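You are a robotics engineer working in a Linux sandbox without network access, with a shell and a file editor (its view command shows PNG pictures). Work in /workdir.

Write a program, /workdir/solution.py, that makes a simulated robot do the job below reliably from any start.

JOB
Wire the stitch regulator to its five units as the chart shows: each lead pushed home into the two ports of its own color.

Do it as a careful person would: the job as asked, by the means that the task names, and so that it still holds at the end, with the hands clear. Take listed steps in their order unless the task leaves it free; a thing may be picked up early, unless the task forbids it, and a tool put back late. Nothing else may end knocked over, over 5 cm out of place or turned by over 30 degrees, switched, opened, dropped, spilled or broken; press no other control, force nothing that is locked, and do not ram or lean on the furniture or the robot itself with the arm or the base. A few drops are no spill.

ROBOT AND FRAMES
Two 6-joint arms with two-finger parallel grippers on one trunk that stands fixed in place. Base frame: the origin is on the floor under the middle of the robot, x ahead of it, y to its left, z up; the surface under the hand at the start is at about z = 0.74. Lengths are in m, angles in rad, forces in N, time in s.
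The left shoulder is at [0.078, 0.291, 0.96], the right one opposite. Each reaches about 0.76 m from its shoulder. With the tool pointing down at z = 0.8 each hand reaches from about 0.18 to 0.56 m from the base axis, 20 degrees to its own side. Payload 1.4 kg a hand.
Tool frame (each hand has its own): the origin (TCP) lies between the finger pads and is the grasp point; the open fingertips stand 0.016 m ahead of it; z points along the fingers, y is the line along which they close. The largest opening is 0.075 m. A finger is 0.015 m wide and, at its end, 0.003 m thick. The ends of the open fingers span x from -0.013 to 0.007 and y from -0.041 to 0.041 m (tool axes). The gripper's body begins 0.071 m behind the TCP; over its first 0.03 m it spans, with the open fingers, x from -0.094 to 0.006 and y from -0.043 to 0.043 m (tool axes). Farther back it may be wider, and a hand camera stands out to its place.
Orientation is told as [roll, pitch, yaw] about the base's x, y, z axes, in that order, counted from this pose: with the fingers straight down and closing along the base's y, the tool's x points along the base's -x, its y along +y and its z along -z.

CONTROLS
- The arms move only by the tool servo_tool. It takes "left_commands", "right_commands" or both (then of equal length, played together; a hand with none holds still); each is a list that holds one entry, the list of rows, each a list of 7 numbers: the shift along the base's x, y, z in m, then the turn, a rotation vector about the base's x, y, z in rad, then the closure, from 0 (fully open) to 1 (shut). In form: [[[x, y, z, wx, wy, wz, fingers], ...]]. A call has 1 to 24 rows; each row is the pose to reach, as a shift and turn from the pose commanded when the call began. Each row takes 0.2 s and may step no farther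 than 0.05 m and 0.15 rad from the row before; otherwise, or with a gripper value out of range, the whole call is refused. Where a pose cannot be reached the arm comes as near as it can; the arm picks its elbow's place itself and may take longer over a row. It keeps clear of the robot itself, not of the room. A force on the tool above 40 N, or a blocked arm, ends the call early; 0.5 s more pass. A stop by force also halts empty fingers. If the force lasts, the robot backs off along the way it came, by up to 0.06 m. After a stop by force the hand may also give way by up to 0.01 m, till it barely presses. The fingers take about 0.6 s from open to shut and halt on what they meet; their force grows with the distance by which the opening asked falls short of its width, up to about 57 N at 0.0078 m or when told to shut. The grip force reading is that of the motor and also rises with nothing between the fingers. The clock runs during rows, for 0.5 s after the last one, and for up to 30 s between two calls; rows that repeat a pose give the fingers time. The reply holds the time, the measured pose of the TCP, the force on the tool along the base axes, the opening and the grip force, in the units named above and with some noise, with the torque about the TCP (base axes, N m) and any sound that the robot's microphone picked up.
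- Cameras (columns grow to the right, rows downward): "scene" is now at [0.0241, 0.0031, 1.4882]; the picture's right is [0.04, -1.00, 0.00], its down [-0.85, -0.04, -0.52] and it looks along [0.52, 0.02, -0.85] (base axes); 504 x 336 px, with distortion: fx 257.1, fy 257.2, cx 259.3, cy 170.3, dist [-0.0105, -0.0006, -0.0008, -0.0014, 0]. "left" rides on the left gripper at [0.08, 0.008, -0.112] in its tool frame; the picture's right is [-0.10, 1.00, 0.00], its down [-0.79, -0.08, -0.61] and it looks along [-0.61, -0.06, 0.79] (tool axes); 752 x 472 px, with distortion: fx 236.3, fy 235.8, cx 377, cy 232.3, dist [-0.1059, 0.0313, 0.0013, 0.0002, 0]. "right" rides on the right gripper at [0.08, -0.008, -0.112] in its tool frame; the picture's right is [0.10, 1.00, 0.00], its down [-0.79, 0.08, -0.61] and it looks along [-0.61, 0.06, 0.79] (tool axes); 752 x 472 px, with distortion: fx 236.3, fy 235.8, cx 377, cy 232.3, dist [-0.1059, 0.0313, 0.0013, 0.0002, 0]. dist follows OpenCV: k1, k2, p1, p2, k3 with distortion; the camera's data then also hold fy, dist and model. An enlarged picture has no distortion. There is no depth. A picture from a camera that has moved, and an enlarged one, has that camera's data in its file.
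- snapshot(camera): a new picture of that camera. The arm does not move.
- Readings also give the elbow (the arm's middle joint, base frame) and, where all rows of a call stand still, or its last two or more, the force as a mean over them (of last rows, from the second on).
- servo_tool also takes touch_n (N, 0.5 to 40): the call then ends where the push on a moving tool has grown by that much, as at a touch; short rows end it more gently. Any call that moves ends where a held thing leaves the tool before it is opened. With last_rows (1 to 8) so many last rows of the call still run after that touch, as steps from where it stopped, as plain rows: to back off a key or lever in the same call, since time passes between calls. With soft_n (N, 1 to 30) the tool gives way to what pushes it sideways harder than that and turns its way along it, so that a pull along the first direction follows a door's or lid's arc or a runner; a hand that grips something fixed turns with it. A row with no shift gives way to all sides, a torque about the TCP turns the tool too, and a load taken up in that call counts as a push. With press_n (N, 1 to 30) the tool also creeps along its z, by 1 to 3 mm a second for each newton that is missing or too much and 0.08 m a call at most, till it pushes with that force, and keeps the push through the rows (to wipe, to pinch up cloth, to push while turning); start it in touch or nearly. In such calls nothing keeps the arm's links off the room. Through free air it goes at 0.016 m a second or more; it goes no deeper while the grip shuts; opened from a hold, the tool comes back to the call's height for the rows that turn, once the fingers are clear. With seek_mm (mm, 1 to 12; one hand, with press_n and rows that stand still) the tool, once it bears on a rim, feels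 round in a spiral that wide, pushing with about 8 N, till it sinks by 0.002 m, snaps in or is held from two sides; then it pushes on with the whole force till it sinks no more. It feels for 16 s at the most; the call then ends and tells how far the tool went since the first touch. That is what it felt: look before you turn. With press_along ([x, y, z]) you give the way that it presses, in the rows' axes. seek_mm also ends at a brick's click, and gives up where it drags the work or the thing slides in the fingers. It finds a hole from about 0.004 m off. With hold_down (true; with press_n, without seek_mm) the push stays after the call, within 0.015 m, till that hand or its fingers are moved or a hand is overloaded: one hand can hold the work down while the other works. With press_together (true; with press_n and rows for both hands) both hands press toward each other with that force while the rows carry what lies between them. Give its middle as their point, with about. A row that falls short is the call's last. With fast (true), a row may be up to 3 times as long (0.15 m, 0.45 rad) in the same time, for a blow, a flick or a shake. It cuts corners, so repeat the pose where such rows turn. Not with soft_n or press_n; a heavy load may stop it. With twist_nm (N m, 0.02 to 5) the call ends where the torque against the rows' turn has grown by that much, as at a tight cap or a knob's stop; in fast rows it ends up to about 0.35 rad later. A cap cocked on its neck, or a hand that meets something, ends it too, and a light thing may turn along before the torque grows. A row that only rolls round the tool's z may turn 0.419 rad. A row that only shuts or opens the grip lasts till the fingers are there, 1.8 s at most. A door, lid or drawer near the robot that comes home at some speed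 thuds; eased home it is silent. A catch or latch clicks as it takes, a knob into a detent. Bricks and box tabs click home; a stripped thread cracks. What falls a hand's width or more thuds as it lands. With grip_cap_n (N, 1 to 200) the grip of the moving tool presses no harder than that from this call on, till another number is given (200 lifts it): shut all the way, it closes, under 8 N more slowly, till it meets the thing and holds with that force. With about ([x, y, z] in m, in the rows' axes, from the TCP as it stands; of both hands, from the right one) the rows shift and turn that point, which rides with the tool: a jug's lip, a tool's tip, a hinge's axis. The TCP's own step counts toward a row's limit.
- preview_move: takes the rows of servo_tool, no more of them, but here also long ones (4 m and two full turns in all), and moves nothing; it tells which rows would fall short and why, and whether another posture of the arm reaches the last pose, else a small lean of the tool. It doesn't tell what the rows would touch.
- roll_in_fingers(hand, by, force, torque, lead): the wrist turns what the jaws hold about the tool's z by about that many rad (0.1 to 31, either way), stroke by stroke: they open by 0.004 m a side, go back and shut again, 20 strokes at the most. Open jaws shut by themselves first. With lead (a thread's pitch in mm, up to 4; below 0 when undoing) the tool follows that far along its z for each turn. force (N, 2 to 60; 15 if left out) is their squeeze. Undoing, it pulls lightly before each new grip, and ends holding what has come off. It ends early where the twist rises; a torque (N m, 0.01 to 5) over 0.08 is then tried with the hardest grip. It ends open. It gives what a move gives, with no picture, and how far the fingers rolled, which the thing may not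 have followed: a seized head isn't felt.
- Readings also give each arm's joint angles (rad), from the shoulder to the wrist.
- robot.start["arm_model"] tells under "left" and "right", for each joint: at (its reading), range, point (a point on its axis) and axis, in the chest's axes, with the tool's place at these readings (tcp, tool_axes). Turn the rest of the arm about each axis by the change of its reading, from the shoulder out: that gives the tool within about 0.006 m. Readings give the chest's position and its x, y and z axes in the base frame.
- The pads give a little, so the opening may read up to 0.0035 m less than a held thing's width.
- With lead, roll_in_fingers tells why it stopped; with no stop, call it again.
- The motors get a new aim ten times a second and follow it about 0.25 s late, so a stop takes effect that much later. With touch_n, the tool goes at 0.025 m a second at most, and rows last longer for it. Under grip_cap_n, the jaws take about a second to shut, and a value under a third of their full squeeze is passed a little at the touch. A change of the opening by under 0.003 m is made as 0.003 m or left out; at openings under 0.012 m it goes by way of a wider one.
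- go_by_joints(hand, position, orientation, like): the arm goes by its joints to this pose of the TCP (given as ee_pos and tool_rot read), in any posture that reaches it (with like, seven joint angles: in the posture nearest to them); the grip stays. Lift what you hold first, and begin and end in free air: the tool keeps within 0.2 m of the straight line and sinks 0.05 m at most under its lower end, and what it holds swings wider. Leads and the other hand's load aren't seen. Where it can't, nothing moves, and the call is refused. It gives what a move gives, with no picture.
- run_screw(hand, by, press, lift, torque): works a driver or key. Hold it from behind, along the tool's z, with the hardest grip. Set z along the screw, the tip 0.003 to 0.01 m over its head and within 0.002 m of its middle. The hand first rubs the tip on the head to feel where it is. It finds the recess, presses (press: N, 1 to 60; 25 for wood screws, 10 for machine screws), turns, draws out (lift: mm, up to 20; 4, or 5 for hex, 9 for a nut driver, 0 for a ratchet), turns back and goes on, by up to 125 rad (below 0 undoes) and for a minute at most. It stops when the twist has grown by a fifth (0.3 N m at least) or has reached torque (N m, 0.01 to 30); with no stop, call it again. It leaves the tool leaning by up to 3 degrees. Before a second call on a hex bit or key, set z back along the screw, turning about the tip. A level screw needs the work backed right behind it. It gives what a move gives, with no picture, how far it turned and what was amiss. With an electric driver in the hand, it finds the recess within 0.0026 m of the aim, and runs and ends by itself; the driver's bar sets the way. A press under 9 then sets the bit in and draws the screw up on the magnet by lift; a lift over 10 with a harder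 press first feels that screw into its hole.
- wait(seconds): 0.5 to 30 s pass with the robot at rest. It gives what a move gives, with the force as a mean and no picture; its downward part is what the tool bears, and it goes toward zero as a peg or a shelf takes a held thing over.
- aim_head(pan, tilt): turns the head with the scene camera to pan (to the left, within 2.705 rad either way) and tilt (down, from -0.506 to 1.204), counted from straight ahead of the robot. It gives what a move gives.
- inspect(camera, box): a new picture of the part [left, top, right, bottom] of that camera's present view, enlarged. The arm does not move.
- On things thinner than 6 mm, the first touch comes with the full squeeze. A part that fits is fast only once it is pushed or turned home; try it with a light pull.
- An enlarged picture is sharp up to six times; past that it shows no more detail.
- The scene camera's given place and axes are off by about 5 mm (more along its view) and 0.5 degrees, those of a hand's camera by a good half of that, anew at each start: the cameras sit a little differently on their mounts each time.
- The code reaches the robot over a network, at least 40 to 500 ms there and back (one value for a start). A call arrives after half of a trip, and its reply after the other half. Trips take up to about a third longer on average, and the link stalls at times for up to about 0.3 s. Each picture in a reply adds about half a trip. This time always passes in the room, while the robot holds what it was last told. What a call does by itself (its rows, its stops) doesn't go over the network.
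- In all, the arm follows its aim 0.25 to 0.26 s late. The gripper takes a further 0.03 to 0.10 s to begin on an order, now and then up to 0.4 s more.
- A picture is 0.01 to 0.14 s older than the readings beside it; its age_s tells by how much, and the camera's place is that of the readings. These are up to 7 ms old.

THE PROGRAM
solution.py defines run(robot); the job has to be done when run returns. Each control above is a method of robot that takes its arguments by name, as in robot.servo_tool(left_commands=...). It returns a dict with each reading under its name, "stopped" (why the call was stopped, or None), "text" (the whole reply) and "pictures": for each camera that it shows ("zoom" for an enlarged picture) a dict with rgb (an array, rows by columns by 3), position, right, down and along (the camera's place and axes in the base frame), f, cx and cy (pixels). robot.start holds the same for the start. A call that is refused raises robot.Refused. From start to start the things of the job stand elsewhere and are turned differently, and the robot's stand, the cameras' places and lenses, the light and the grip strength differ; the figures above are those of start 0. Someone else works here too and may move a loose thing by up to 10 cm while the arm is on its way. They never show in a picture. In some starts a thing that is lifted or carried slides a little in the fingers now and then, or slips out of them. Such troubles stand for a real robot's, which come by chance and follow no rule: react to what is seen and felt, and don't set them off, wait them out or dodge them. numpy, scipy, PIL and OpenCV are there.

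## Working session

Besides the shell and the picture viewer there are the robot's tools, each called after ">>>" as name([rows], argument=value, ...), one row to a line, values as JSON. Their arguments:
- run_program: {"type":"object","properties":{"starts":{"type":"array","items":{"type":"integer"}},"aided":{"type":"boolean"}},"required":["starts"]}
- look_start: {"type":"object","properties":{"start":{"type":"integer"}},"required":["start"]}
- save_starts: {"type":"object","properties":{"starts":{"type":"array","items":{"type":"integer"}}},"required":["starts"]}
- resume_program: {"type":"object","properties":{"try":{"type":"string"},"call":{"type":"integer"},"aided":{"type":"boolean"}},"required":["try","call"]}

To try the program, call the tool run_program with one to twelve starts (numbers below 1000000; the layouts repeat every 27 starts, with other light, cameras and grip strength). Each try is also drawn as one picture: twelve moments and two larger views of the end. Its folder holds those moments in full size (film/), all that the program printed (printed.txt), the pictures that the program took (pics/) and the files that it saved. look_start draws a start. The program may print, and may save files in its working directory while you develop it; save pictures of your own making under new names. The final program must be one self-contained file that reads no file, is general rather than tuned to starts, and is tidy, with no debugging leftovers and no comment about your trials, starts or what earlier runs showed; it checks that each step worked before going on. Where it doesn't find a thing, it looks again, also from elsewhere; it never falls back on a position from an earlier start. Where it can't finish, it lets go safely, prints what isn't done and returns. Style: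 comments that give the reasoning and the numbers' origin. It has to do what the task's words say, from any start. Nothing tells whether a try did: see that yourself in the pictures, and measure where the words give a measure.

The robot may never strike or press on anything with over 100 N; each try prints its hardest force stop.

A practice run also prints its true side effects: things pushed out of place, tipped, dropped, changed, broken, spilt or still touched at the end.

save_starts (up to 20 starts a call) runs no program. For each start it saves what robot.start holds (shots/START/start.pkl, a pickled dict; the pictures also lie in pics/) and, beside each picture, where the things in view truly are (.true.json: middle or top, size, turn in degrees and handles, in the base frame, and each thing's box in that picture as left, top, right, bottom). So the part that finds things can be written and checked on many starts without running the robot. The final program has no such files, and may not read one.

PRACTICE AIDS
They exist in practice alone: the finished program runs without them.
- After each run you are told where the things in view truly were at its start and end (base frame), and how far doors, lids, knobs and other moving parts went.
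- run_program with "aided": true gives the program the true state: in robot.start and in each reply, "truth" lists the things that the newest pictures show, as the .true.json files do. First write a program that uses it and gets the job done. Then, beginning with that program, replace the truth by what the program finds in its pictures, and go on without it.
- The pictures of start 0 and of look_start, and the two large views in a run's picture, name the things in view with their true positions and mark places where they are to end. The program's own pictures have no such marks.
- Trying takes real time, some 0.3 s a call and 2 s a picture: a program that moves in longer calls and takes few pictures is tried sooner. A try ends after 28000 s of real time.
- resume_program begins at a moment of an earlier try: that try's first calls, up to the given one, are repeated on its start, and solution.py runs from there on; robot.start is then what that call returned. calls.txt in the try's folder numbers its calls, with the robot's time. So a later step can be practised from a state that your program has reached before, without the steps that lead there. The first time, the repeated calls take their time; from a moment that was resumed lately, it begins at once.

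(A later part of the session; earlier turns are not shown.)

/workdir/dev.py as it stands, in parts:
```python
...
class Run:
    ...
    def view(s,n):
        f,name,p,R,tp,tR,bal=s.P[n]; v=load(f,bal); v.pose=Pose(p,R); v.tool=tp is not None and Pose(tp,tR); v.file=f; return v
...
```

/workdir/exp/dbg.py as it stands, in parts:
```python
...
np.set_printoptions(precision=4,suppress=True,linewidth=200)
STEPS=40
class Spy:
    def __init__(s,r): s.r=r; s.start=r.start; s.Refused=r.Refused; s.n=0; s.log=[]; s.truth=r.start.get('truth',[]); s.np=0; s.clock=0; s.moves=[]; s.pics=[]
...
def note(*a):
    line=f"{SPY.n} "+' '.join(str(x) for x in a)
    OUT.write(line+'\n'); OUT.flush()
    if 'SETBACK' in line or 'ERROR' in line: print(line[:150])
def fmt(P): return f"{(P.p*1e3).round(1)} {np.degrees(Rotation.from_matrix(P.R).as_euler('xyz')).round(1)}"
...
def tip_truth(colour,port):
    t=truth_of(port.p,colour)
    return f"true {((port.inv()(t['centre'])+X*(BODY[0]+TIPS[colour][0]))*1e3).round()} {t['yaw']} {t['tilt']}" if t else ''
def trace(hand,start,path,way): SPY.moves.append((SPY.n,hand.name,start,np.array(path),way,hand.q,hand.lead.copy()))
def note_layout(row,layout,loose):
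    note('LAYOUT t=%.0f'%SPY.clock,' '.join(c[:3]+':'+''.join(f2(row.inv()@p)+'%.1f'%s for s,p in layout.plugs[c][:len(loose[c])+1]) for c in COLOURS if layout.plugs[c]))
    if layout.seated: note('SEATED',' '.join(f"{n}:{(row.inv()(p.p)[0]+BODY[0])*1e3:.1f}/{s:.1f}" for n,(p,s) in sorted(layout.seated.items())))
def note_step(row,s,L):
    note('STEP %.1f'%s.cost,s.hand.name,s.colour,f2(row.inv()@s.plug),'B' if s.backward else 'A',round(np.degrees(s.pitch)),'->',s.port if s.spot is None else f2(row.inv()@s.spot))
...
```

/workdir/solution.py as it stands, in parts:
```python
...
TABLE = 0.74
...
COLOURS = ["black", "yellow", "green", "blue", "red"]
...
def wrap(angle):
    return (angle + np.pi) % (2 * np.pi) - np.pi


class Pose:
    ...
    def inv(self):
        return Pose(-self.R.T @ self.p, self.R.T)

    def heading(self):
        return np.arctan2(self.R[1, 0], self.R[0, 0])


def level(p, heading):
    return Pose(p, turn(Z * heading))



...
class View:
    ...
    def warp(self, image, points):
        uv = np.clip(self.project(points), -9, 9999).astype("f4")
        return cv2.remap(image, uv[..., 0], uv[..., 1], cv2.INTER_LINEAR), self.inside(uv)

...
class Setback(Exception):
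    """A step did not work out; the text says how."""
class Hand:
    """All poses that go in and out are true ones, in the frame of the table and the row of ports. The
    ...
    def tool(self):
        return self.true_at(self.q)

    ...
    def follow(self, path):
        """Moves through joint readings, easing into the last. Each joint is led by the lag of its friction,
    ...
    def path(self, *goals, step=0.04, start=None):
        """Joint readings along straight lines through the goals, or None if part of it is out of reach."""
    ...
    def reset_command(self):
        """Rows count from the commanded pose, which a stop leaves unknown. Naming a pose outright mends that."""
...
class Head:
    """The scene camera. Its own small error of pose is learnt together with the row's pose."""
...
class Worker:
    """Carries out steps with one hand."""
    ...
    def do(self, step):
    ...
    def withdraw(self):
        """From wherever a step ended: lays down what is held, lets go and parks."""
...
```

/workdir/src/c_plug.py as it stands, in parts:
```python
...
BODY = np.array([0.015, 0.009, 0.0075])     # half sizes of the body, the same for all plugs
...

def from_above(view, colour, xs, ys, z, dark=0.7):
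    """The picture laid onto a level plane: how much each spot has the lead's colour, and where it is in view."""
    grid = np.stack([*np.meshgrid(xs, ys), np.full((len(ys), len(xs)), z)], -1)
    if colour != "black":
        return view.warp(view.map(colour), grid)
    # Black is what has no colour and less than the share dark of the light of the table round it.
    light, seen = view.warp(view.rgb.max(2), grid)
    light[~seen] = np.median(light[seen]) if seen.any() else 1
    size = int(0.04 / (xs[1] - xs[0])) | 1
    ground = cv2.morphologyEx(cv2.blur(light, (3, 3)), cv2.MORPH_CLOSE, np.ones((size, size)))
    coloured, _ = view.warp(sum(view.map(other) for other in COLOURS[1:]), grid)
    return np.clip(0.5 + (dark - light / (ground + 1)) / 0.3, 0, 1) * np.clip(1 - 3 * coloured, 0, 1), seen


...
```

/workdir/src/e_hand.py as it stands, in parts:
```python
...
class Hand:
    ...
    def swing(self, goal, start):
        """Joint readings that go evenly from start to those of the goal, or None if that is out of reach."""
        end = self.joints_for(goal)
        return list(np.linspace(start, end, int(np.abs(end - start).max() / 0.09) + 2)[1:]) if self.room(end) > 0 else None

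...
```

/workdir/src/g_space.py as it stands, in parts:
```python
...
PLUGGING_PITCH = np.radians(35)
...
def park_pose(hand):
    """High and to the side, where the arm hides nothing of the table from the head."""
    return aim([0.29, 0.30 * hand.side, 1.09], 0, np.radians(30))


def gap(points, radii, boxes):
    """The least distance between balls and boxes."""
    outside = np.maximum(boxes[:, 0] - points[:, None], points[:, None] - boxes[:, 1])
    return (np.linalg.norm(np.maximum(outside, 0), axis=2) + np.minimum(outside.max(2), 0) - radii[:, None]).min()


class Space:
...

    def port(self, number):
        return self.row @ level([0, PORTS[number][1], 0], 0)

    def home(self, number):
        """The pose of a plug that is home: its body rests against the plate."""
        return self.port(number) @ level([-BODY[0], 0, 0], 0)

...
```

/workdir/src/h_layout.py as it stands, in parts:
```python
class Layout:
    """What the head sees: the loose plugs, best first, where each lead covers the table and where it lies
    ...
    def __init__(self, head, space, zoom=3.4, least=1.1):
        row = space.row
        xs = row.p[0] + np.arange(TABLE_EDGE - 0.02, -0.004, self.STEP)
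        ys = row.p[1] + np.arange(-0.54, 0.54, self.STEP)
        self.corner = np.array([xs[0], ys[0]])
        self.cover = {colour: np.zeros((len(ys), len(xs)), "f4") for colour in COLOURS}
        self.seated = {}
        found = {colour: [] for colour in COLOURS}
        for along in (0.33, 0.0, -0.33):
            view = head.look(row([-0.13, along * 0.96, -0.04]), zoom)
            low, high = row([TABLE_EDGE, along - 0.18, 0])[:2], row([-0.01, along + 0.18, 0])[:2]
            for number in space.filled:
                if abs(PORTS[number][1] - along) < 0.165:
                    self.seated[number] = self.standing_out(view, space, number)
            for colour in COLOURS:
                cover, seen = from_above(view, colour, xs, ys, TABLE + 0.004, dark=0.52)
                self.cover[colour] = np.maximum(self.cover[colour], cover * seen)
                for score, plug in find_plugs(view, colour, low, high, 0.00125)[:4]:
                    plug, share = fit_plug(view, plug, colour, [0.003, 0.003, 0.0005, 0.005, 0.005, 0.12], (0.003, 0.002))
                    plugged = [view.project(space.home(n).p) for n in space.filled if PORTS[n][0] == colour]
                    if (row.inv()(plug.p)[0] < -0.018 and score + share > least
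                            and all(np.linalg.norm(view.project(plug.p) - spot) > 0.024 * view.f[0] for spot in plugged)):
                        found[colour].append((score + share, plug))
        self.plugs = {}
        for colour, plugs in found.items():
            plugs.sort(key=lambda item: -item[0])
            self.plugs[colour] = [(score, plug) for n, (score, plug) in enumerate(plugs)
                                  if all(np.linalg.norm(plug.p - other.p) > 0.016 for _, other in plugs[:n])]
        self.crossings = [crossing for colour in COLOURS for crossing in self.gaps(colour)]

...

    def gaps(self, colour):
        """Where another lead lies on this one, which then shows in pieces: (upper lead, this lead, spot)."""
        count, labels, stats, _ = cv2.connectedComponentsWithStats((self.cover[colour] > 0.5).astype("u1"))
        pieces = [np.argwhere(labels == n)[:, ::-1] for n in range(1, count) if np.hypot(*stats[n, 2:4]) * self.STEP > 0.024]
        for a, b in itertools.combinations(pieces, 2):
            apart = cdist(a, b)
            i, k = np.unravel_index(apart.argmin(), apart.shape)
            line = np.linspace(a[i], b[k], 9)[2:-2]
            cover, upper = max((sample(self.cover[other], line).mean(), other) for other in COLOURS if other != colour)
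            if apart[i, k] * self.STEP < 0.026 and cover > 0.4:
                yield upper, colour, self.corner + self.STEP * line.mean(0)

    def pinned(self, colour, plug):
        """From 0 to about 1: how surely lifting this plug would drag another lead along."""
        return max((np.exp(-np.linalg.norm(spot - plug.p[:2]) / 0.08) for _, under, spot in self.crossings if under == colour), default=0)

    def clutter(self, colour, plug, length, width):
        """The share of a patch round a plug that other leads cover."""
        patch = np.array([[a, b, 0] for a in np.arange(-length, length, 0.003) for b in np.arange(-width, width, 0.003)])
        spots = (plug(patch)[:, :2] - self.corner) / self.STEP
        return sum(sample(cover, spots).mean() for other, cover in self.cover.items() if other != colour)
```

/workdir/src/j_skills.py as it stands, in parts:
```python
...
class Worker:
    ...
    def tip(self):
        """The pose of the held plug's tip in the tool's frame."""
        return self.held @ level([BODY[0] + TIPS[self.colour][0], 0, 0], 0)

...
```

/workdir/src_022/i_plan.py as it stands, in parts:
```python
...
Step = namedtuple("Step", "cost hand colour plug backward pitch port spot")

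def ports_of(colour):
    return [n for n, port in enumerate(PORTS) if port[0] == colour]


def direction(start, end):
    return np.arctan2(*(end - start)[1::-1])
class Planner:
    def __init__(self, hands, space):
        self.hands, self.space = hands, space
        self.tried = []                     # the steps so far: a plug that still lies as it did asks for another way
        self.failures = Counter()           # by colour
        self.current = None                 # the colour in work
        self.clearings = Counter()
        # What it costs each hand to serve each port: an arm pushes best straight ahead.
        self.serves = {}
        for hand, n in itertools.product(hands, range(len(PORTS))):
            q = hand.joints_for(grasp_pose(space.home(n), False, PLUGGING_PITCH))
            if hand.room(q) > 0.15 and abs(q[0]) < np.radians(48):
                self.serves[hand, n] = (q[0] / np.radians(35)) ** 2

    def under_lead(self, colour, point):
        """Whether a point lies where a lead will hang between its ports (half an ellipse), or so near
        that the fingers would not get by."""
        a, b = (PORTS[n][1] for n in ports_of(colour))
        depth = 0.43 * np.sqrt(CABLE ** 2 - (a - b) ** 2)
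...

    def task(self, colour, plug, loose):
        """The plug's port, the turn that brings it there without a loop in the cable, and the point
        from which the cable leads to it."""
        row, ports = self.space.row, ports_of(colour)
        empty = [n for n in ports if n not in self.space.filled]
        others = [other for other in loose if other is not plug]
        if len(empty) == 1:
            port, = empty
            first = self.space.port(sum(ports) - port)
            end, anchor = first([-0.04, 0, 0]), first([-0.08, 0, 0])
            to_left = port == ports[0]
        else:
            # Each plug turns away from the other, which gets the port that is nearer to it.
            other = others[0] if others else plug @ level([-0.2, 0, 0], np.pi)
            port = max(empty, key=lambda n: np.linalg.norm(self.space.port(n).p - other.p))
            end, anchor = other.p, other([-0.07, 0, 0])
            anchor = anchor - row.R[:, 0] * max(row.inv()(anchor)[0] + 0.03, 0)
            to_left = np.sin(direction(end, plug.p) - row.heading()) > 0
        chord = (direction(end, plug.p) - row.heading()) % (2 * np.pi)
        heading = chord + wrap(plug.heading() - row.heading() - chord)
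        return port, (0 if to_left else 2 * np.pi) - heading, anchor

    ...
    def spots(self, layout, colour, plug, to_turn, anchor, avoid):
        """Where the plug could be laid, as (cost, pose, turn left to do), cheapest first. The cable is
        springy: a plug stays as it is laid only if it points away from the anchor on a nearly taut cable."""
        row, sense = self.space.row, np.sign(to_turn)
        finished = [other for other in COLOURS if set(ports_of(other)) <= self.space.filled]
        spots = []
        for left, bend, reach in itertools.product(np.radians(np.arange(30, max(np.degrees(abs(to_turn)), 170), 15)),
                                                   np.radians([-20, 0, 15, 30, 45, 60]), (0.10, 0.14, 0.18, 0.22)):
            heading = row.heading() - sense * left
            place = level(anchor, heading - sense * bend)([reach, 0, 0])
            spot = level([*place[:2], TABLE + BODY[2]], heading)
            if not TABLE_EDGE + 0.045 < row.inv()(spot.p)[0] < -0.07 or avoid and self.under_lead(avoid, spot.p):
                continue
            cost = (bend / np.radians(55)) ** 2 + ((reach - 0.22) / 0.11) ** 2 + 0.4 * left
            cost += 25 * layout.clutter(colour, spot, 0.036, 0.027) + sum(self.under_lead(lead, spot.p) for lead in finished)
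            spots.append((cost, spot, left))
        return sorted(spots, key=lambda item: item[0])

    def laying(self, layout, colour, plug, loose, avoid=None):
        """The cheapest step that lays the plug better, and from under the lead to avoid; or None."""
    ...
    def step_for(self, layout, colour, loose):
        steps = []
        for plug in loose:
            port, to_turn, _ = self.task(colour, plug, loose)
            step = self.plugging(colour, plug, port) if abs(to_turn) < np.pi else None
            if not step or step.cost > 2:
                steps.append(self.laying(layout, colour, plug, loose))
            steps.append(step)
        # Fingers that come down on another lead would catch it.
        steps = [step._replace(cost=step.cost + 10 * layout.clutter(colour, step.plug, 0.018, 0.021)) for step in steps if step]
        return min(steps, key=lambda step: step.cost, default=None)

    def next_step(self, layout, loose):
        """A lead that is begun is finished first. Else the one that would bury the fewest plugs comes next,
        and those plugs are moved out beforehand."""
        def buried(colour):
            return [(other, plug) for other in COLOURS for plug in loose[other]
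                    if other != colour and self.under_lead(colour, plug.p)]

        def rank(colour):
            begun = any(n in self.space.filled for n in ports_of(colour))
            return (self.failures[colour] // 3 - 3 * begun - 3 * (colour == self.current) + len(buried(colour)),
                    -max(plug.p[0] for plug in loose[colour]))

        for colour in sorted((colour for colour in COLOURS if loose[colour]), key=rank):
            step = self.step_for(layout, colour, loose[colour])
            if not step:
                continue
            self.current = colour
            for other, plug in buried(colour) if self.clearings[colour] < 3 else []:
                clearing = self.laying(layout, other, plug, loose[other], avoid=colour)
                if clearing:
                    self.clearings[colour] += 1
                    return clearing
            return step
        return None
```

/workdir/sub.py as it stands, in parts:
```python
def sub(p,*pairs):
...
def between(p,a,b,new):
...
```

View /workdir/o.png

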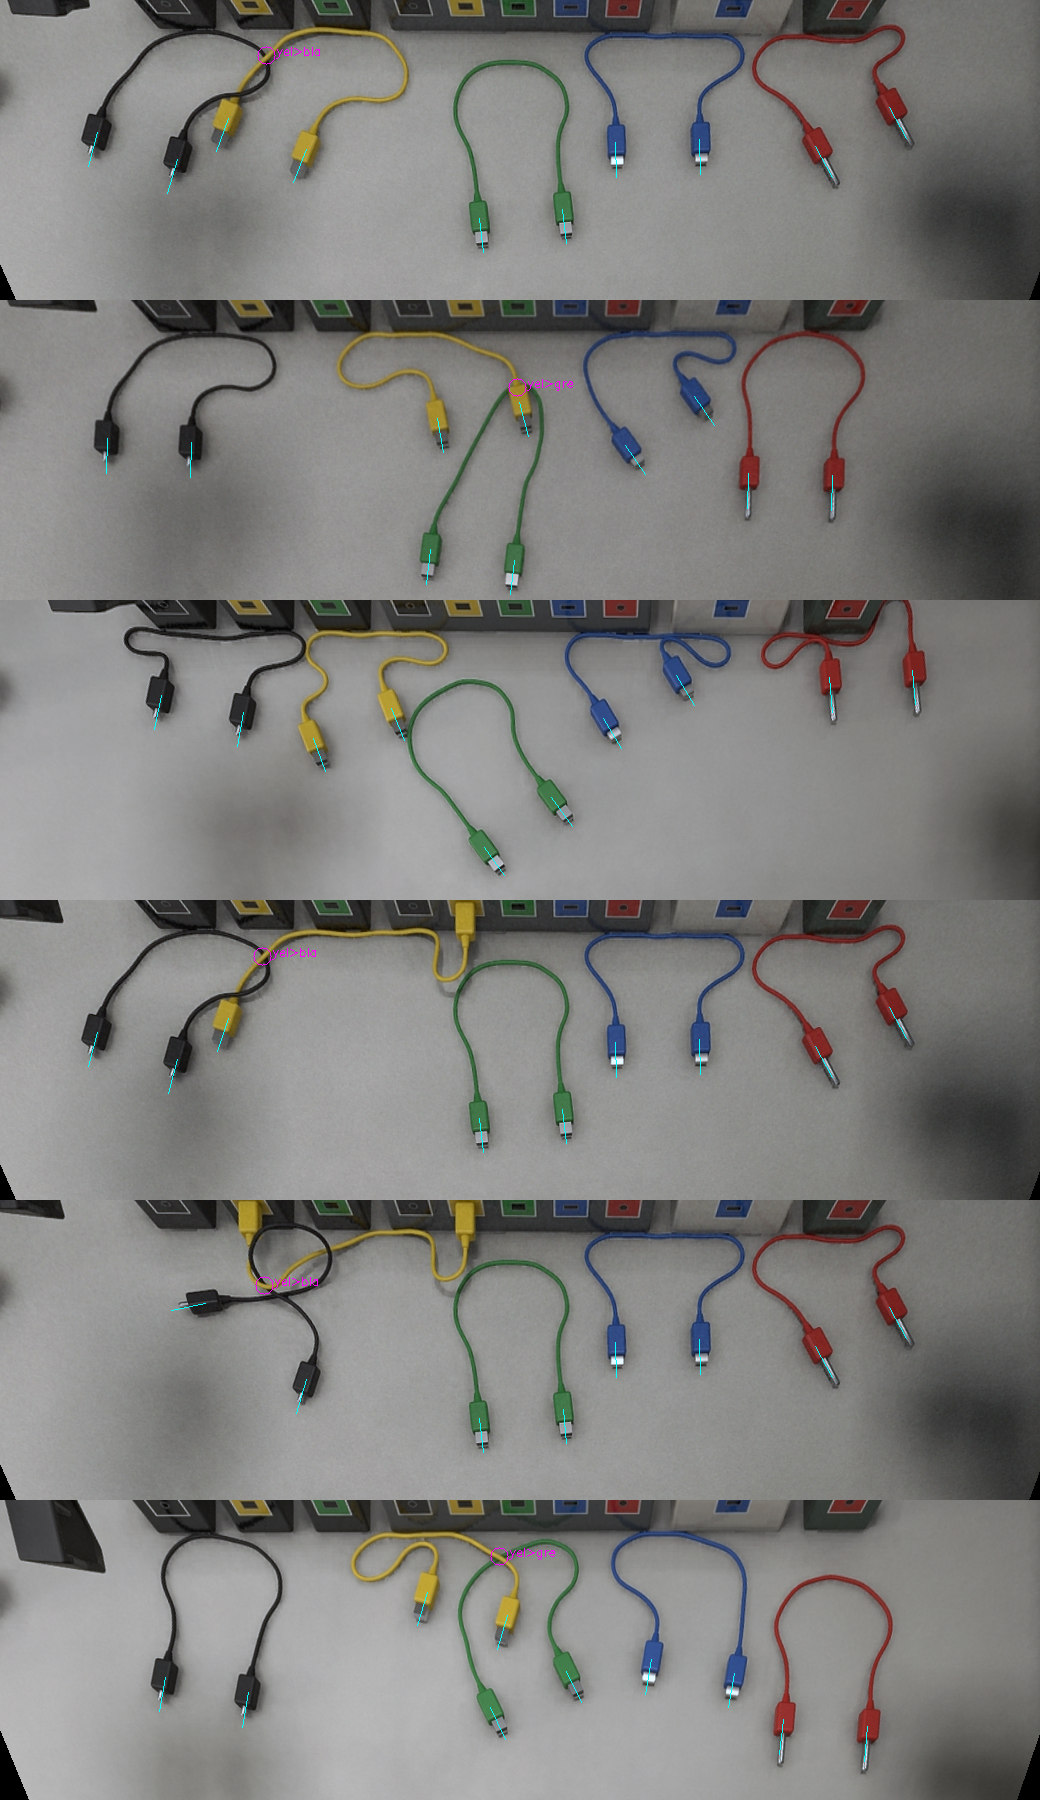

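```bash
cd /workdir && cat > ed.py <<'EOF'
from sub import *
sub('src/h_layout.py',
('''        self.seated = {}
''','''        light = np.zeros((len(ys), len(xs)), "f4")
        self.seated = {}
'''),
('''            for colour in COLOURS:
                cover, seen''','''            light = np.maximum(light, np.multiply(*view.warp(view.rgb.max(2), plane(xs, ys, TABLE + 0.004))))
            for colour in COLOURS:
                cover, seen'''),
('''        self.crossings = [''','''        # Blur tints the black cable where it crosses a coloured one; it is still much darker.
        for colour in COLOURS[1:]:
            has = self.cover[colour] > 0.5
            dark = has & (light < 0.55 * np.median(light[has] if has.any() else 0))
            self.cover[colour][dark], self.cover["black"][dark] = 0, 1
        self.crossings = ['''))
sub('src/c_plug.py',('''    grid = np.stack([*np.meshgrid(xs, ys), np.full((len(ys), len(xs)), z)], -1)
''','''    grid = plane(xs, ys, z)
'''),('def from_above(','''def plane(xs, ys, z):
    return np.stack([*np.meshgrid(xs, ys), np.full((len(ys), len(xs)), z)], -1)


def from_above('''))
sub('src/i_plan.py',
('''        # Fingers that come down on another lead would catch it.
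        steps = [step._replace(cost=step.cost + 10 * layout.clutter(colour, step.plug, 0.018, 0.021)) for step in steps if step]
''','''        # Fingers that come down on another lead would catch it, and so would a plug that is lifted from under one.
        steps = [step._replace(cost=step.cost + 10 * layout.clutter(colour, step.plug, 0.018, 0.021)
                               + 4 * layout.pinned(colour, step.plug)) for step in steps if step]
'''))
between('src/i_plan.py','    def next_step(',None,'''    def pushing(self, layout):
        """The step for a plug that stands in its port but is not home, or None."""
        for number in sorted(layout.not_home(self.space), key=self.pushes.__getitem__):
            hands = sorted((hand for hand in self.hands if (hand, number) in self.serves), key=lambda hand: self.serves[hand, number])
            if hands and self.pushes[number] < 4:
                hand = hands[self.pushes[number] // 2 % len(hands)]
                self.pushes[number] += 1
                plug = self.space.home(number) @ level([-max(layout.seated[number][0], 0), 0, 0], 0)
                return Step(0, hand, PORTS[number][0], plug, False, PLUGGING_PITCH, number, None)
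        return None

    def next_step(self, layout, loose):
        """A lead that is begun is finished first, and one that lies on another before that one. Else the one
        that would bury the fewest plugs comes next, and those plugs are moved out beforehand."""
        def buried(colour):
            return [(other, plug) for other in COLOURS for plug in loose[other]
                    if other != colour and self.under_lead(colour, plug.p)]

        def rank(colour):
            begun = any(n in self.space.filled for n in ports_of(colour))
            covered = [np.exp(-min(np.linalg.norm(spot - plug.p[:2]) for plug in loose[colour]) / 0.08)
                       for upper, lower, spot in layout.crossings if lower == colour and loose[upper]]
            return (self.failures[colour] // 3 - 4 * begun - 4 * (colour == self.current) + len(buried(colour))
                    + 2.5 * bool(covered) + 5 * max(covered, default=0), -max(plug.p[0] for plug in loose[colour]))

        for colour in sorted((colour for colour in COLOURS if loose[colour]), key=rank):
            step = self.step_for(layout, colour, loose[colour])
            if not step:
                continue
            self.current = colour
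            for other, plug in buried(colour) if self.clearings[colour] < 3 else []:
                clearing = layout.pinned(other, plug) < 0.4 and self.laying(layout, other, plug, loose[other], avoid=colour)
                if clearing:
                    self.clearings[colour] += 1
                    return clearing
            return step
        return None
''')
sub('src/i_plan.py',('        self.clearings = Counter()\n','        self.clearings = Counter()          # by colour: how many plugs were moved out of its way\n        self.pushes = Counter()             # by port: how often its plug was pushed again\n'))
sub('src/h_layout.py',('''    def gaps(self''','''    def not_home(self, space):
        """The filled ports whose plug is seen to stand out, or was neither heard to snap in nor seen home.
        A plug that is home is seen within 2 mm of its place."""
        return [number for number, (short, share) in self.seated.items()
                if (short > 0.003 and share > 0.6) or (number not in space.snapped and (short > 0.0015 or share < 0.5))]

    def gaps(self'''))
EOF
python3 ed.py; cat > src/k_run.py <<'EOF'


# ---------------------------------------------------------------------------
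# The job
# ---------------------------------------------------------------------------
STEPS = 70                                  # a smooth run takes about 25
HEAD_POSES = [(0, 0.95), (0, 0.85), (0.12, 1.05), (-0.12, 1.0)]     # pan, tilt


class Job:
    def __init__(self, robot):
        self.robot, self.head = robot, Head(robot)
        self.hands = [Hand(robot, name, robot.start["arm_model"][name]) for name in ("left", "right")]
        self.space = self.layout = None
        self.near = []                      # plugs as a hand's camera has seen them since the last change

    def clear_view(self):
        for hand in self.hands:
            with suppress(Setback):
                hand.follow(hand.path(park_pose(hand)) or hand.swing(park_pose(hand), hand.q))
            hand.reset_command()

    def find_row(self):
        for pan, tilt in HEAD_POSES:
            self.robot.aim_head(pan=pan, tilt=tilt)
            row = self.head.find_row()
            if row:
                return row
        raise Setback("the row of ports was not found")

    def survey(self, look):
        """Looks the table over and returns the loose plugs by colour. Later looks are taken with the head
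        turned otherwise, and accept fainter plugs."""
        if look:
            pan, tilt = HEAD_POSES[look % len(HEAD_POSES)]
            self.robot.aim_head(pan=pan, tilt=tilt)
            self.head.look()
        layout = self.layout = Layout(self.head, self.space, least=1.1 - 0.08 * look)
        loose = {}
        for colour in COLOURS:
            plugs = layout.plugs[colour]
            # A plug has been pulled out if its port shows none and one too many lies clearly on the table.
            for number in self.space.filled & set(ports_of(colour)):
                if layout.seated[number][1] < 0.4 and sum(score > 1.5 for score, _ in plugs) > len(self.space.empty(colour)):
                    self.space.filled.discard(number)
                    self.space.snapped.discard(number)
            loose[colour] = [next((seen for seen in self.near[::-1] if np.linalg.norm(seen.p - plug.p) < 0.008
                                   and abs(wrap(seen.heading() - plug.heading())) < 0.3), plug)
                             for _, plug in plugs[:len(self.space.empty(colour))]]
        note_layout(self.space.row, layout, loose)  #DBG
        return loose

    def choose(self, planner):
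        """The next step, or None if all is done or nothing more can be done."""
        for look in range(5):
            loose = self.survey(look)
            step = planner.pushing(self.layout) or planner.next_step(self.layout, loose)
            if step or len(self.space.filled) == len(PORTS):
                return step
        return None

    def work(self):
        self.clear_view()
        self.space = Space(self.find_row())
        note("row", fmt(self.space.row))  #DBG
        preset(self)  #DBG
        workers = {hand: Worker(hand, self.space) for hand in self.hands}
        planner = Planner(self.hands, self.space)
        for _ in range(STEPS):
            step = self.choose(planner)
            if step is None:
                return
            note_step(self.space.row, step, locals())  #DBG
            worker = workers[step.hand]
            planner.tried.append(step)
            try:
                worker.do(step)
                self.near = []
            except Setback as setback:
                note("SETBACK", setback)  #DBG
                planner.failures[step.colour] += 1
                self.near += [worker.seen] if worker.seen else []
            finally:
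                worker.withdraw()
        self.survey(0)

    def undone(self):
        """What is left to do, in words."""
        if self.layout is None:
            return ["no lead is plugged in"]
        short = self.layout.not_home(self.space)
        return [f"the {colour} lead is not home in {'the regulator' if abs(along) < 0.12 else 'its unit'}"
                for number, (colour, along) in enumerate(PORTS) if number not in self.space.filled or number in short]


def run(robot):
    job = Job(robot)
    try:
        job.work()
    except (Setback, robot.Refused) as reason:
        print("Stopped:", reason)
    undone = job.undone()
    print("Not done: " + "; ".join(undone) + "." if undone else "All ten plugs are home.")
EOF
cat > ed.py <<'EOF'
from sub import *
sub('src/g_space.py',('''    def port(self, number):''','''    def empty(self, colour):
        return [number for number in ports_of(colour) if number not in self.filled]

    def port(self, number):'''),('''def gap(points''','''def ports_of(colour):
    return [number for number, port in enumerate(PORTS) if port[0] == colour]


def gap(points'''))
sub('src/i_plan.py',('''def ports_of(colour):
    return [n for n, port in enumerate(PORTS) if port[0] == colour]


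''',''),('empty = [n for n in ports if n not in self.space.filled]','empty = self.space.empty(colour)'),
('if set(ports_of(other)) <= self.space.filled]','if not self.space.empty(other)]'),
('begun = any(n in self.space.filled for n in ports_of(colour))','begun = len(self.space.empty(colour)) == 1'))
sub('exp/dbg.py',('STEPS=40\n','STEPS=45\nFILLED=[]\ndef preset(job): job.space.filled|=set(FILLED); job.space.snapped|=set(FILLED)\n'),
('''f"{n}:{(row.inv()(p.p)[0]+BODY[0])*1e3:.1f}/{s:.1f}" for n,(p,s)''','''f"{n}:{p*1e3:.1f}/{s:.1f}" for n,(p,s)'''),
('''for c in COLOURS if layout.plugs[c]))''','''for c in COLOURS if layout.plugs[c]),' '.join(o[:3]+'>'+u[:3] for o,u,p in layout.crossings))'''),
('def trace(hand','''def note_tip(tag,w): note('  '+tag,fmt(w.port.inv()@w.hand.tool@w.tip()),w.hand.force,w.hand.heard,tip_truth(w.colour,w.port))
def trace(hand'''))
EOF
python3 ed.py; python3 an31.py 022_start5:0 022_start1:0 022_start5:9  | sed 's/np.float64//g'; ./b.sh exp/dbg.py; python3 -m pyflakes solution.py 2>/dev/null | head
```

```text
022_start5:0 11 1.7 {}
022_start1:0 11 1.8 {}
022_start5:9 189 1.8 {1: ((-1.4), (0.8)), 4: ((0.6), (0.9))}
```

View /workdir/o.png

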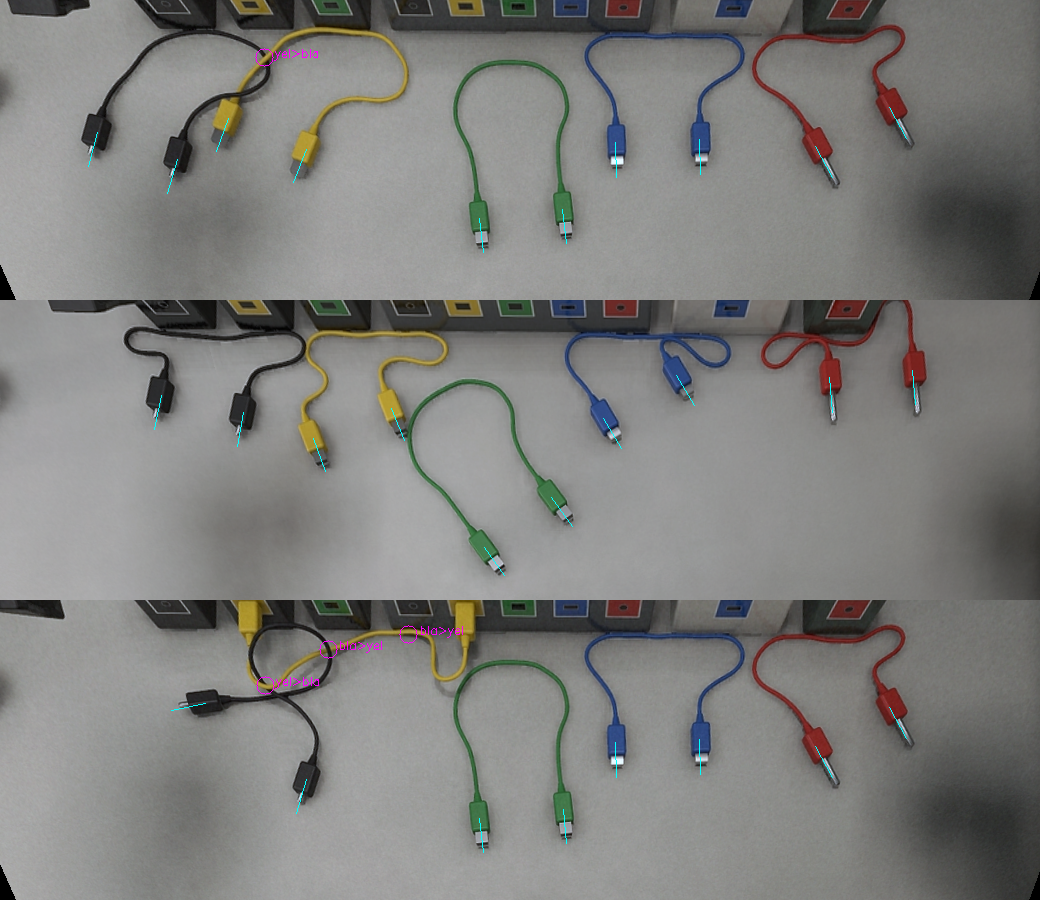

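```bash
cd /workdir && ls && wc -l src/*.py && cat b.sh && cat exp/dbg.py
```

```text
__pycache__
an1.py
an10.py
an11.py
an12.py
an13.py
an14.py
an15.py
an16.py
an17.py
an2.py
an3.py
an30.py
an31.py
an4.py
an5.py
an6.py
an7.py
an8.py
an9.py
b.sh
ba.py
dev.py
ed.py
exp
kin.py
mont.py
o.png
pics
runs
shots
solution.py
src
src_022
start0
sub.py
t1.py
t2.py
vis0.py
   80 src/a_geo.py
  187 src/b_see.py
  192 src/c_plug.py
   52 src/d_fingers.py
  234 src/e_hand.py
   48 src/f_room.py
  125 src/g_space.py
   80 src/h_layout.py
  173 src/i_plan.py
  325 src/j_skills.py
  103 src/k_run.py
 1599 total
#!/bin/bash
cd /workdir; cat src/[a-y]_*.py "$@" > solution.py; python3 -m py_compile solution.py


import pickle, time
np.set_printoptions(precision=4,suppress=True,linewidth=200)
STEPS=45
FILLED=[]
def preset(job): job.space.filled|=set(FILLED); job.space.snapped|=set(FILLED)
class Spy:
    def __init__(s,r): s.r=r; s.start=r.start; s.Refused=r.Refused; s.n=0; s.log=[]; s.truth=r.start.get('truth',[]); s.np=0; s.clock=0; s.moves=[]; s.pics=[]
    def __getattr__(s,name):
        def f(**k):
            r=getattr(s.r,name)(**k); s.n+=1; s.clock=r.get('clock',s.clock)
            s.log.append((s.n,name,k,{a:b for a,b in r.items() if a!='pictures'}))
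            if r.get('truth'): s.truth=r['truth']
            ex=[l for l in r['text'].split('\n') if l.strip() and not l.startswith(('left_','right_','chest','head','clock','left joints','right joints','stops so far','heard','stopped in'))]
            if name not in('snapshot','inspect') and (r['stopped'] or ex): note('  !',name,r['stopped'],ex)
            return r
        return f
SPY=None; OUT=None
def note(*a):
    line=f"{SPY.n} "+' '.join(str(x) for x in a)
    OUT.write(line+'\n'); OUT.flush()
    if 'SETBACK' in line or 'ERROR' in line: print(line[:150])
def fmt(P): return f"{(P.p*1e3).round(1)} {np.degrees(Rotation.from_matrix(P.R).as_euler('xyz')).round(1)}"
def f2(P): return f"({P.p[0]*1e3:.0f},{P.p[1]*1e3:.0f} {np.degrees(P.heading())%360:.0f})"
def d6(d): return f"{(d[:3]*1e3).round(1)} {np.degrees(d[3:]).round(1)}"
def truth_of(p,colour):
    T=[t for t in SPY.truth if t['name']==colour+' plug']
    return min(T,key=lambda t:np.linalg.norm(p-t['centre'])) if T else None
def off_truth(fit,colour):
    t=fit and truth_of(fit.p,colour)
    return f"err {((fit.p-t['centre'])*1e3).round()} {np.degrees(wrap(fit.heading()-np.radians(t['yaw']+90))):.0f}" if t else ''
def tip_truth(colour,port):
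    t=truth_of(port.p,colour)
    return f"true {((port.inv()(t['centre'])+X*(BODY[0]+TIPS[colour][0]))*1e3).round()} {t['yaw']} {t['tilt']}" if t else ''
def note_tip(tag,w): note('  '+tag,fmt(w.port.inv()@w.hand.tool@w.tip()),w.hand.force,w.hand.heard,tip_truth(w.colour,w.port))
def trace(hand,start,path,way): SPY.moves.append((SPY.n,hand.name,start,np.array(path),way,hand.q,hand.lead.copy()))
def note_layout(row,layout,loose):
    note('LAYOUT t=%.0f'%SPY.clock,' '.join(c[:3]+':'+''.join(f2(row.inv()@p)+'%.1f'%s for s,p in layout.plugs[c][:len(loose[c])+1]) for c in COLOURS if layout.plugs[c]),' '.join(o[:3]+'>'+u[:3] for o,u,p in layout.crossings))
    if layout.seated: note('SEATED',' '.join(f"{n}:{p*1e3:.1f}/{s:.1f}" for n,(p,s) in sorted(layout.seated.items())))
def note_step(row,s,L):
    note('STEP %.1f'%s.cost,s.hand.name,s.colour,f2(row.inv()@s.plug),'B' if s.backward else 'A',round(np.degrees(s.pitch)),'->',s.port if s.spot is None else f2(row.inv()@s.spot))
_look=Hand.look
def look(self,*a,**k):
    v=_look(self,*a,**k); SPY.pics.append((SPY.n,self.name,v.pose.p,v.pose.R,self.tool.p,self.tool.R,v.balance)); return v
Hand.look=look
_hlook=Head.look
def hlook(self,*a,**k):
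    v=_hlook(self,*a,**k); SPY.pics.append((SPY.n,'head',v.pose.p,v.pose.R,None,None,v.balance)); return v
Head.look=hlook
_run=run
def run(robot):
    global SPY,OUT
    SPY=Spy(robot); OUT=open('notes.txt','w')
    try: _run(SPY)
    except Exception:
        import traceback; note('ERROR',traceback.format_exc()); print(traceback.format_exc()[-600:])
    finally: pickle.dump((SPY.log,SPY.pics,SPY.moves),open('log.pkl','wb')); OUT.close(); print('calls',SPY.n,'clock',SPY.clock)
```

```bash
cd /workdir && cat src/a_geo.py src/b_see.py
```

```text
import itertools
from collections import Counter, namedtuple
from contextlib import suppress

import cv2
import numpy as np
from scipy.linalg import block_diag
from scipy.ndimage import gaussian_filter1d, map_coordinates
from scipy.spatial.distance import cdist
from scipy.spatial.transform import Rotation

# ---------------------------------------------------------------------------
# The things of the job, in metres, as measured in enlarged pictures.
# ---------------------------------------------------------------------------
TABLE = 0.74
# The units stand fixed in one row. Each port: its colour and its place along the row,
# counted to the left from the regulator's middle port.
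PORTS = [("black", 0.335), ("yellow", 0.255), ("green", 0.178),
         ("black", 0.100), ("yellow", 0.050), ("green", 0.0), ("blue", -0.050), ("red", -0.100),
         ("blue", -0.205), ("red", -0.315)]
PORT_Z = TABLE + 0.042
PLATE = np.array([0.01505, 0.01355])        # half width and height of a port's plate, inside its white frame
COLOURS = ["black", "yellow", "green", "blue", "red"]

X, Y, Z = np.eye(3)
DOWN = np.diag([-1.0, 1.0, -1.0])           # the tool's axes at roll = pitch = yaw = 0


def turn(vector):
    return cv2.Rodrigues(np.asarray(vector, float))[0]


def turn_of(matrix):
    return Rotation.from_matrix(matrix).as_rotvec()


def unit(vector):
    return vector / np.linalg.norm(vector, axis=-1, keepdims=True)


def wrap(angle):
    return (angle + np.pi) % (2 * np.pi) - np.pi


class Pose:
    """A place p and axes R (as columns). Small changes are 6 numbers: a shift and a turn about p."""

    def __init__(self, p, R):
        self.p, self.R = np.array(p, float), np.array(R, float)

    def __matmul__(self, other):
        return Pose(self.p + self.R @ other.p, self.R @ other.R)

    def __call__(self, points):
        return np.asarray(points) @ self.R.T + self.p

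    def __sub__(self, other):
        return np.r_[self.p - other.p, turn_of(self.R @ other.R.T)]

    def __add__(self, change):
        return Pose(self.p + change[:3], turn(change[3:]) @ self.R)

    def shifted(self, shift):
        return Pose(self.p + shift, self.R)

    def inv(self):
        return Pose(-self.R.T @ self.p, self.R.T)

    def heading(self):
        return np.arctan2(self.R[1, 0], self.R[0, 0])


def level(p, heading):
    return Pose(p, turn(Z * heading))



def aim(p, yaw, pitch):
    """A tool pose: turned by yaw about the vertical, with the fingers leaning forward by pitch."""
    return Pose(p, turn(Z * yaw) @ turn(-Y * pitch) @ DOWN)

# ---------------------------------------------------------------------------
# Pictures
# ---------------------------------------------------------------------------
# Each colour's hue and half width of hue (degrees), and the saturation that it has at least.
HUES = {"yellow": (52, 26, 0.33), "green": (128, 42, 0.24), "blue": (218, 38, 0.3), "red": (356, 28, 0.35)}


class View:
    """A picture with its lens, and the camera's pose (axes: right, down, along)."""

    def __init__(self, picture, balance=None):
        rgb = np.asarray(picture["rgb"], "f4")[..., :3]
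        if balance is None:
            # The light parts of a whole picture are mostly table, which is taken as grey.
            light = rgb.min(2)
            table = np.median(rgb[light >= np.percentile(light, 75)], axis=0) + 1
            balance = table.mean() / table
        self.rgb, self.balance = rgb * balance, balance
        u, _, v = np.linalg.svd(np.array([picture["right"], picture["down"], picture["along"]], float).T)
        self.told = self.pose = Pose(picture["position"], u @ v)
        self.f = np.array([picture["f"], picture.get("fy", picture["f"])], float)
        self.centre = np.array([picture["cx"], picture["cy"]]) - 0.5     # given from the pixels' corners
        self.dist = np.array(picture.get("dist", np.zeros(5)), float)
        self.maps = {}

    def project(self, points, pose=None):
        pose = pose or self.pose
        seen = (np.asarray(points) - pose.p) @ pose.R
        depth = np.maximum(seen[..., 2], 1e-3)
        a, b = seen[..., 0] / depth, seen[..., 1] / depth
        k1, k2, p1, p2, _ = self.dist
        r = a * a + b * b
        gain = 1 + r * (k1 + r * k2) if k2 >= 0 else 1 + k1 * np.minimum(r, 4) + k2 * np.minimum(r, 4) ** 2
        return np.stack([a * gain + 2 * p1 * a * b + p2 * (r + 2 * a * a),
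                         b * gain + p1 * (r + 2 * b * b) + 2 * p2 * a * b], -1) * self.f + self.centre

    def inside(self, uv, margin=1):
        height, width = self.rgb.shape[:2]
        return ((uv > margin) & (uv < np.array([width, height]) - 1 - margin)).all(-1)

    def warp(self, image, points):
        uv = np.clip(self.project(points), -9, 9999).astype("f4")
        return cv2.remap(image, uv[..., 0], uv[..., 1], cv2.INTER_LINEAR), self.inside(uv)

    def map(self, name):
        """'white': the weakest channel. A colour's name: 0 to 1, how much each pixel has that colour."""
        if name not in self.maps:
            rgb = cv2.GaussianBlur(self.rgb, (0, 0), 0.6)
            if name == "white":
                value = rgb.min(2)
            else:
                # Saturation and hue, so that shade matters little; the 25 keeps the grain of dark parts out.
                strength = (rgb.max(2) - rgb.min(2)) / (rgb.max(2) + 25)
                hue, width, full = HUES[name]
                off = np.abs((cv2.cvtColor(rgb, cv2.COLOR_RGB2HSV)[..., 0] - hue + 180) % 360 - 180)
                value = np.clip(1.5 * strength / full - 0.5, 0, 1) * np.clip((width - off) / 10, 0, 1)
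            self.maps[name] = value
        return self.maps[name]


class Camera:
    def __init__(self, robot, name):
        self.robot, self.name, self.lens = robot, name, None

    def whole(self):
        picture = self.robot.snapshot(camera=self.name)["pictures"][self.name]
        self.lens = View(picture, self.lens and self.lens.balance)
        return self.lens

    def enlarged(self, pose, at, zoom):
        """An enlarged picture round a point, for a camera that now has this pose."""
        size = np.array(self.lens.rgb.shape[1::-1])
        half = size / (2 * zoom)
        middle = np.clip(self.lens.project(at, pose), half, size - half)
        box = [int(v) for v in (*(middle - half), *(middle + half))]
        return View(self.robot.inspect(camera=self.name, box=box)["pictures"]["zoom"], self.lens.balance)


def sample(image, uv):
    return map_coordinates(image, [uv[..., 1], uv[..., 0]], order=1, mode="nearest")


def solve(residual, spread, information, start=None, steps=6):
    """Robust Gauss-Newton. residual(x) has errors of about spread, with outliers; x has the prior mean 0
    and the given information matrix. Returns x, the data's own information and the last residuals."""
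    x = np.zeros(len(information)) if start is None else np.array(start, float)
    for _ in range(steps):
        r = residual(x)
        J = np.stack([residual(x + d) - r for d in np.eye(len(x)) * 1e-6], 1) / 1e-6
        weight = 1 / (spread ** 2 + r ** 2)
        H = J.T @ (J * weight[:, None])
        x = x - np.linalg.solve(H + information, J.T @ (weight * r) + information @ x)
    return x, H, residual(x)


def information_of(*deviations):
    return np.diag(1 / np.hstack(deviations) ** 2)


def strongest(profiles, offsets):
    """Where each profile peaks (between its samples, by a parabola), and how high."""
    rows = np.arange(len(profiles))
    k = profiles[:, 1:-1].argmax(1) + 1
    a, b, c = profiles[rows, k - 1], profiles[rows, k], profiles[rows, k + 1]
    between = np.clip(0.5 * (a - c) / np.minimum(a - 2 * b + c, -1e-9), -1, 1)
    return offsets[k] + between * (offsets[1] - offsets[0]), np.where((b >= a) & (b >= c), b, 0)


# ---------------------------------------------------------------------------
# The row of ports. Its frame: origin in the regulator's middle port, x into the ports, y along the row.
# ---------------------------------------------------------------------------
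def plate_spots(view, row, reach):
    """The middles of the coloured plates, each sought within reach of where it is expected."""
    step = 0.001
    span = np.arange(-reach - 0.02, reach + 0.02 + step / 2, step)
    a, b = np.abs(np.meshgrid(*[np.arange(-0.02, 0.02 + step / 2, step)] * 2))
    ring = ((a < PLATE[0]) & (b < PLATE[1]) & ((a > 0.006) | (b > 0.004))).astype("f4")
    pattern = ring / ring.sum() - (1 - ring) / (1 - ring).sum()
    points, spots = [], []
    for colour, along in PORTS:
        if colour == "black":
            continue
        ys, zs = np.meshgrid(span + along, span)
        flat, _ = view.warp(view.map(colour), row(np.stack([0 * ys, ys, zs], -1)))
        _, score, _, (i, k) = cv2.minMaxLoc(cv2.matchTemplate(flat, pattern, cv2.TM_CCORR))
        if score > 0.45:
            points.append(row([0, along, 0]))
            spots.append(view.project(row([0, along + i * step - reach, k * step - reach])))
    return np.array(points), np.array(spots)


def frame_edges(view, row, pose, reach):
    """Points on the inner edge of the plates' white frames: the model's point, the pixel found for it,
    the edge's normal there, and 2 * port + (1 if upright). Only edges with the plate's colour inside and
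    white outside count."""
    t = np.linspace(-0.85, 0.85, 8)
    sides = [((s, u), (s, 0)) for s in (-1, 1) for u in t] + [((u, s), (0, s)) for s in (-1, 1) for u in t]
    spot = np.array([[0, along + a * PLATE[0], b * PLATE[1]] for _, along in PORTS for (a, b), _ in sides])
    out = np.array([[0, a, b] for _ in PORTS for _, (a, b) in sides], float)
    port = np.repeat(np.arange(len(PORTS)), len(sides))
    offsets = np.arange(-reach, reach + 1e-9, 0.0001)
    uv = view.project(row(spot[:, None] + offsets[:, None] * out[:, None]), pose)
    white = view.map("white")
    found, rise = strongest(gaussian_filter1d(sample(white, uv), 2, axis=1, order=1), offsets)

    def pixel(shift):
        return view.project(row(spot + (found + shift)[:, None] * out), pose)

    edge, inner, line = pixel(0), pixel(-0.0017), pixel(0.0006)
    good = view.inside(uv).all(1) & (rise > 0) & (sample(white, line) > 1.25 * sample(white, inner) + 8)
    good &= np.linalg.norm(edge - inner, axis=1) > 0.7
    colours = np.array([colour for colour, _ in PORTS])[port]
    for colour in COLOURS[1:]:
        has = sample(view.map(colour), inner) > 0.3
        good &= np.where(colours == colour, has, ~has | (colours != "black"))
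    good &= (colours != "black") | (sample(white, pixel(0.0026)) < 0.8 * sample(white, line))
    tangent = view.project(row(spot + found[:, None] * out + 1e-3 * np.cross(out, X)), pose) - edge
    normal = unit(tangent[:, ::-1] * [1, -1] + 1e-9)
    normal *= np.sign((normal * (edge - inner)).sum(1, keepdims=True))
    return row(spot)[good], edge[good], normal[good], (2 * port + (out[:, 1] != 0))[good]


def fit_row(view, row, covariance, reach=0.0):
    """The camera's pose as the ports show it. Returns the change of view.pose, the picture's information
    on it and the number of edge points that fit at each port; None if too little of the row is seen."""
    prior = np.linalg.inv(covariance)
    change = np.zeros(6)
    if reach:
        points, spots = plate_spots(view, row, reach)
        if len(points):
            pixel = view.f[0] / np.linalg.norm(points - view.pose.p, axis=1)
            change, _, _ = solve(lambda x: ((view.project(points, view.pose + x) - spots) / pixel[:, None]).ravel(),
                                 0.002, prior, steps=12)
    # Blur draws the thin frame's inner edge inward; that shift, in pixels, is fitted as a seventh number.
    prior, change = block_diag(prior, 4.0 if view.dist.any() else 50.0), np.r_[change, 0]
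    for band in (0.005, 0.003, 0.0015, 0.0012):
        points, edge, normal, kind = frame_edges(view, row, view.pose + change[:6], band)
        if len(points) < 16:
            return None
        spread = max(0.35, 0.12 * band * view.f[0] / np.linalg.norm(points - view.pose.p, axis=1).min())
        change, H, error = solve(lambda x: ((view.project(points, view.pose + x[:6]) - edge) * normal).sum(1) - x[6],
                                 spread, prior, change, 4)
    fitting = np.abs(error) < 0.8
    fits = np.bincount(kind[fitting], minlength=2 * len(PORTS)).reshape(-1, 2).min(1)    # both ways, at each port
    information = H[:6, :6] - np.outer(H[:6, 6], H[6, :6]) / (H[6, 6] + prior[6, 6])
    return (change[:6], information, fits) if (fits >= 4).sum() >= 2 and fitting.mean() > 0.7 else None
```

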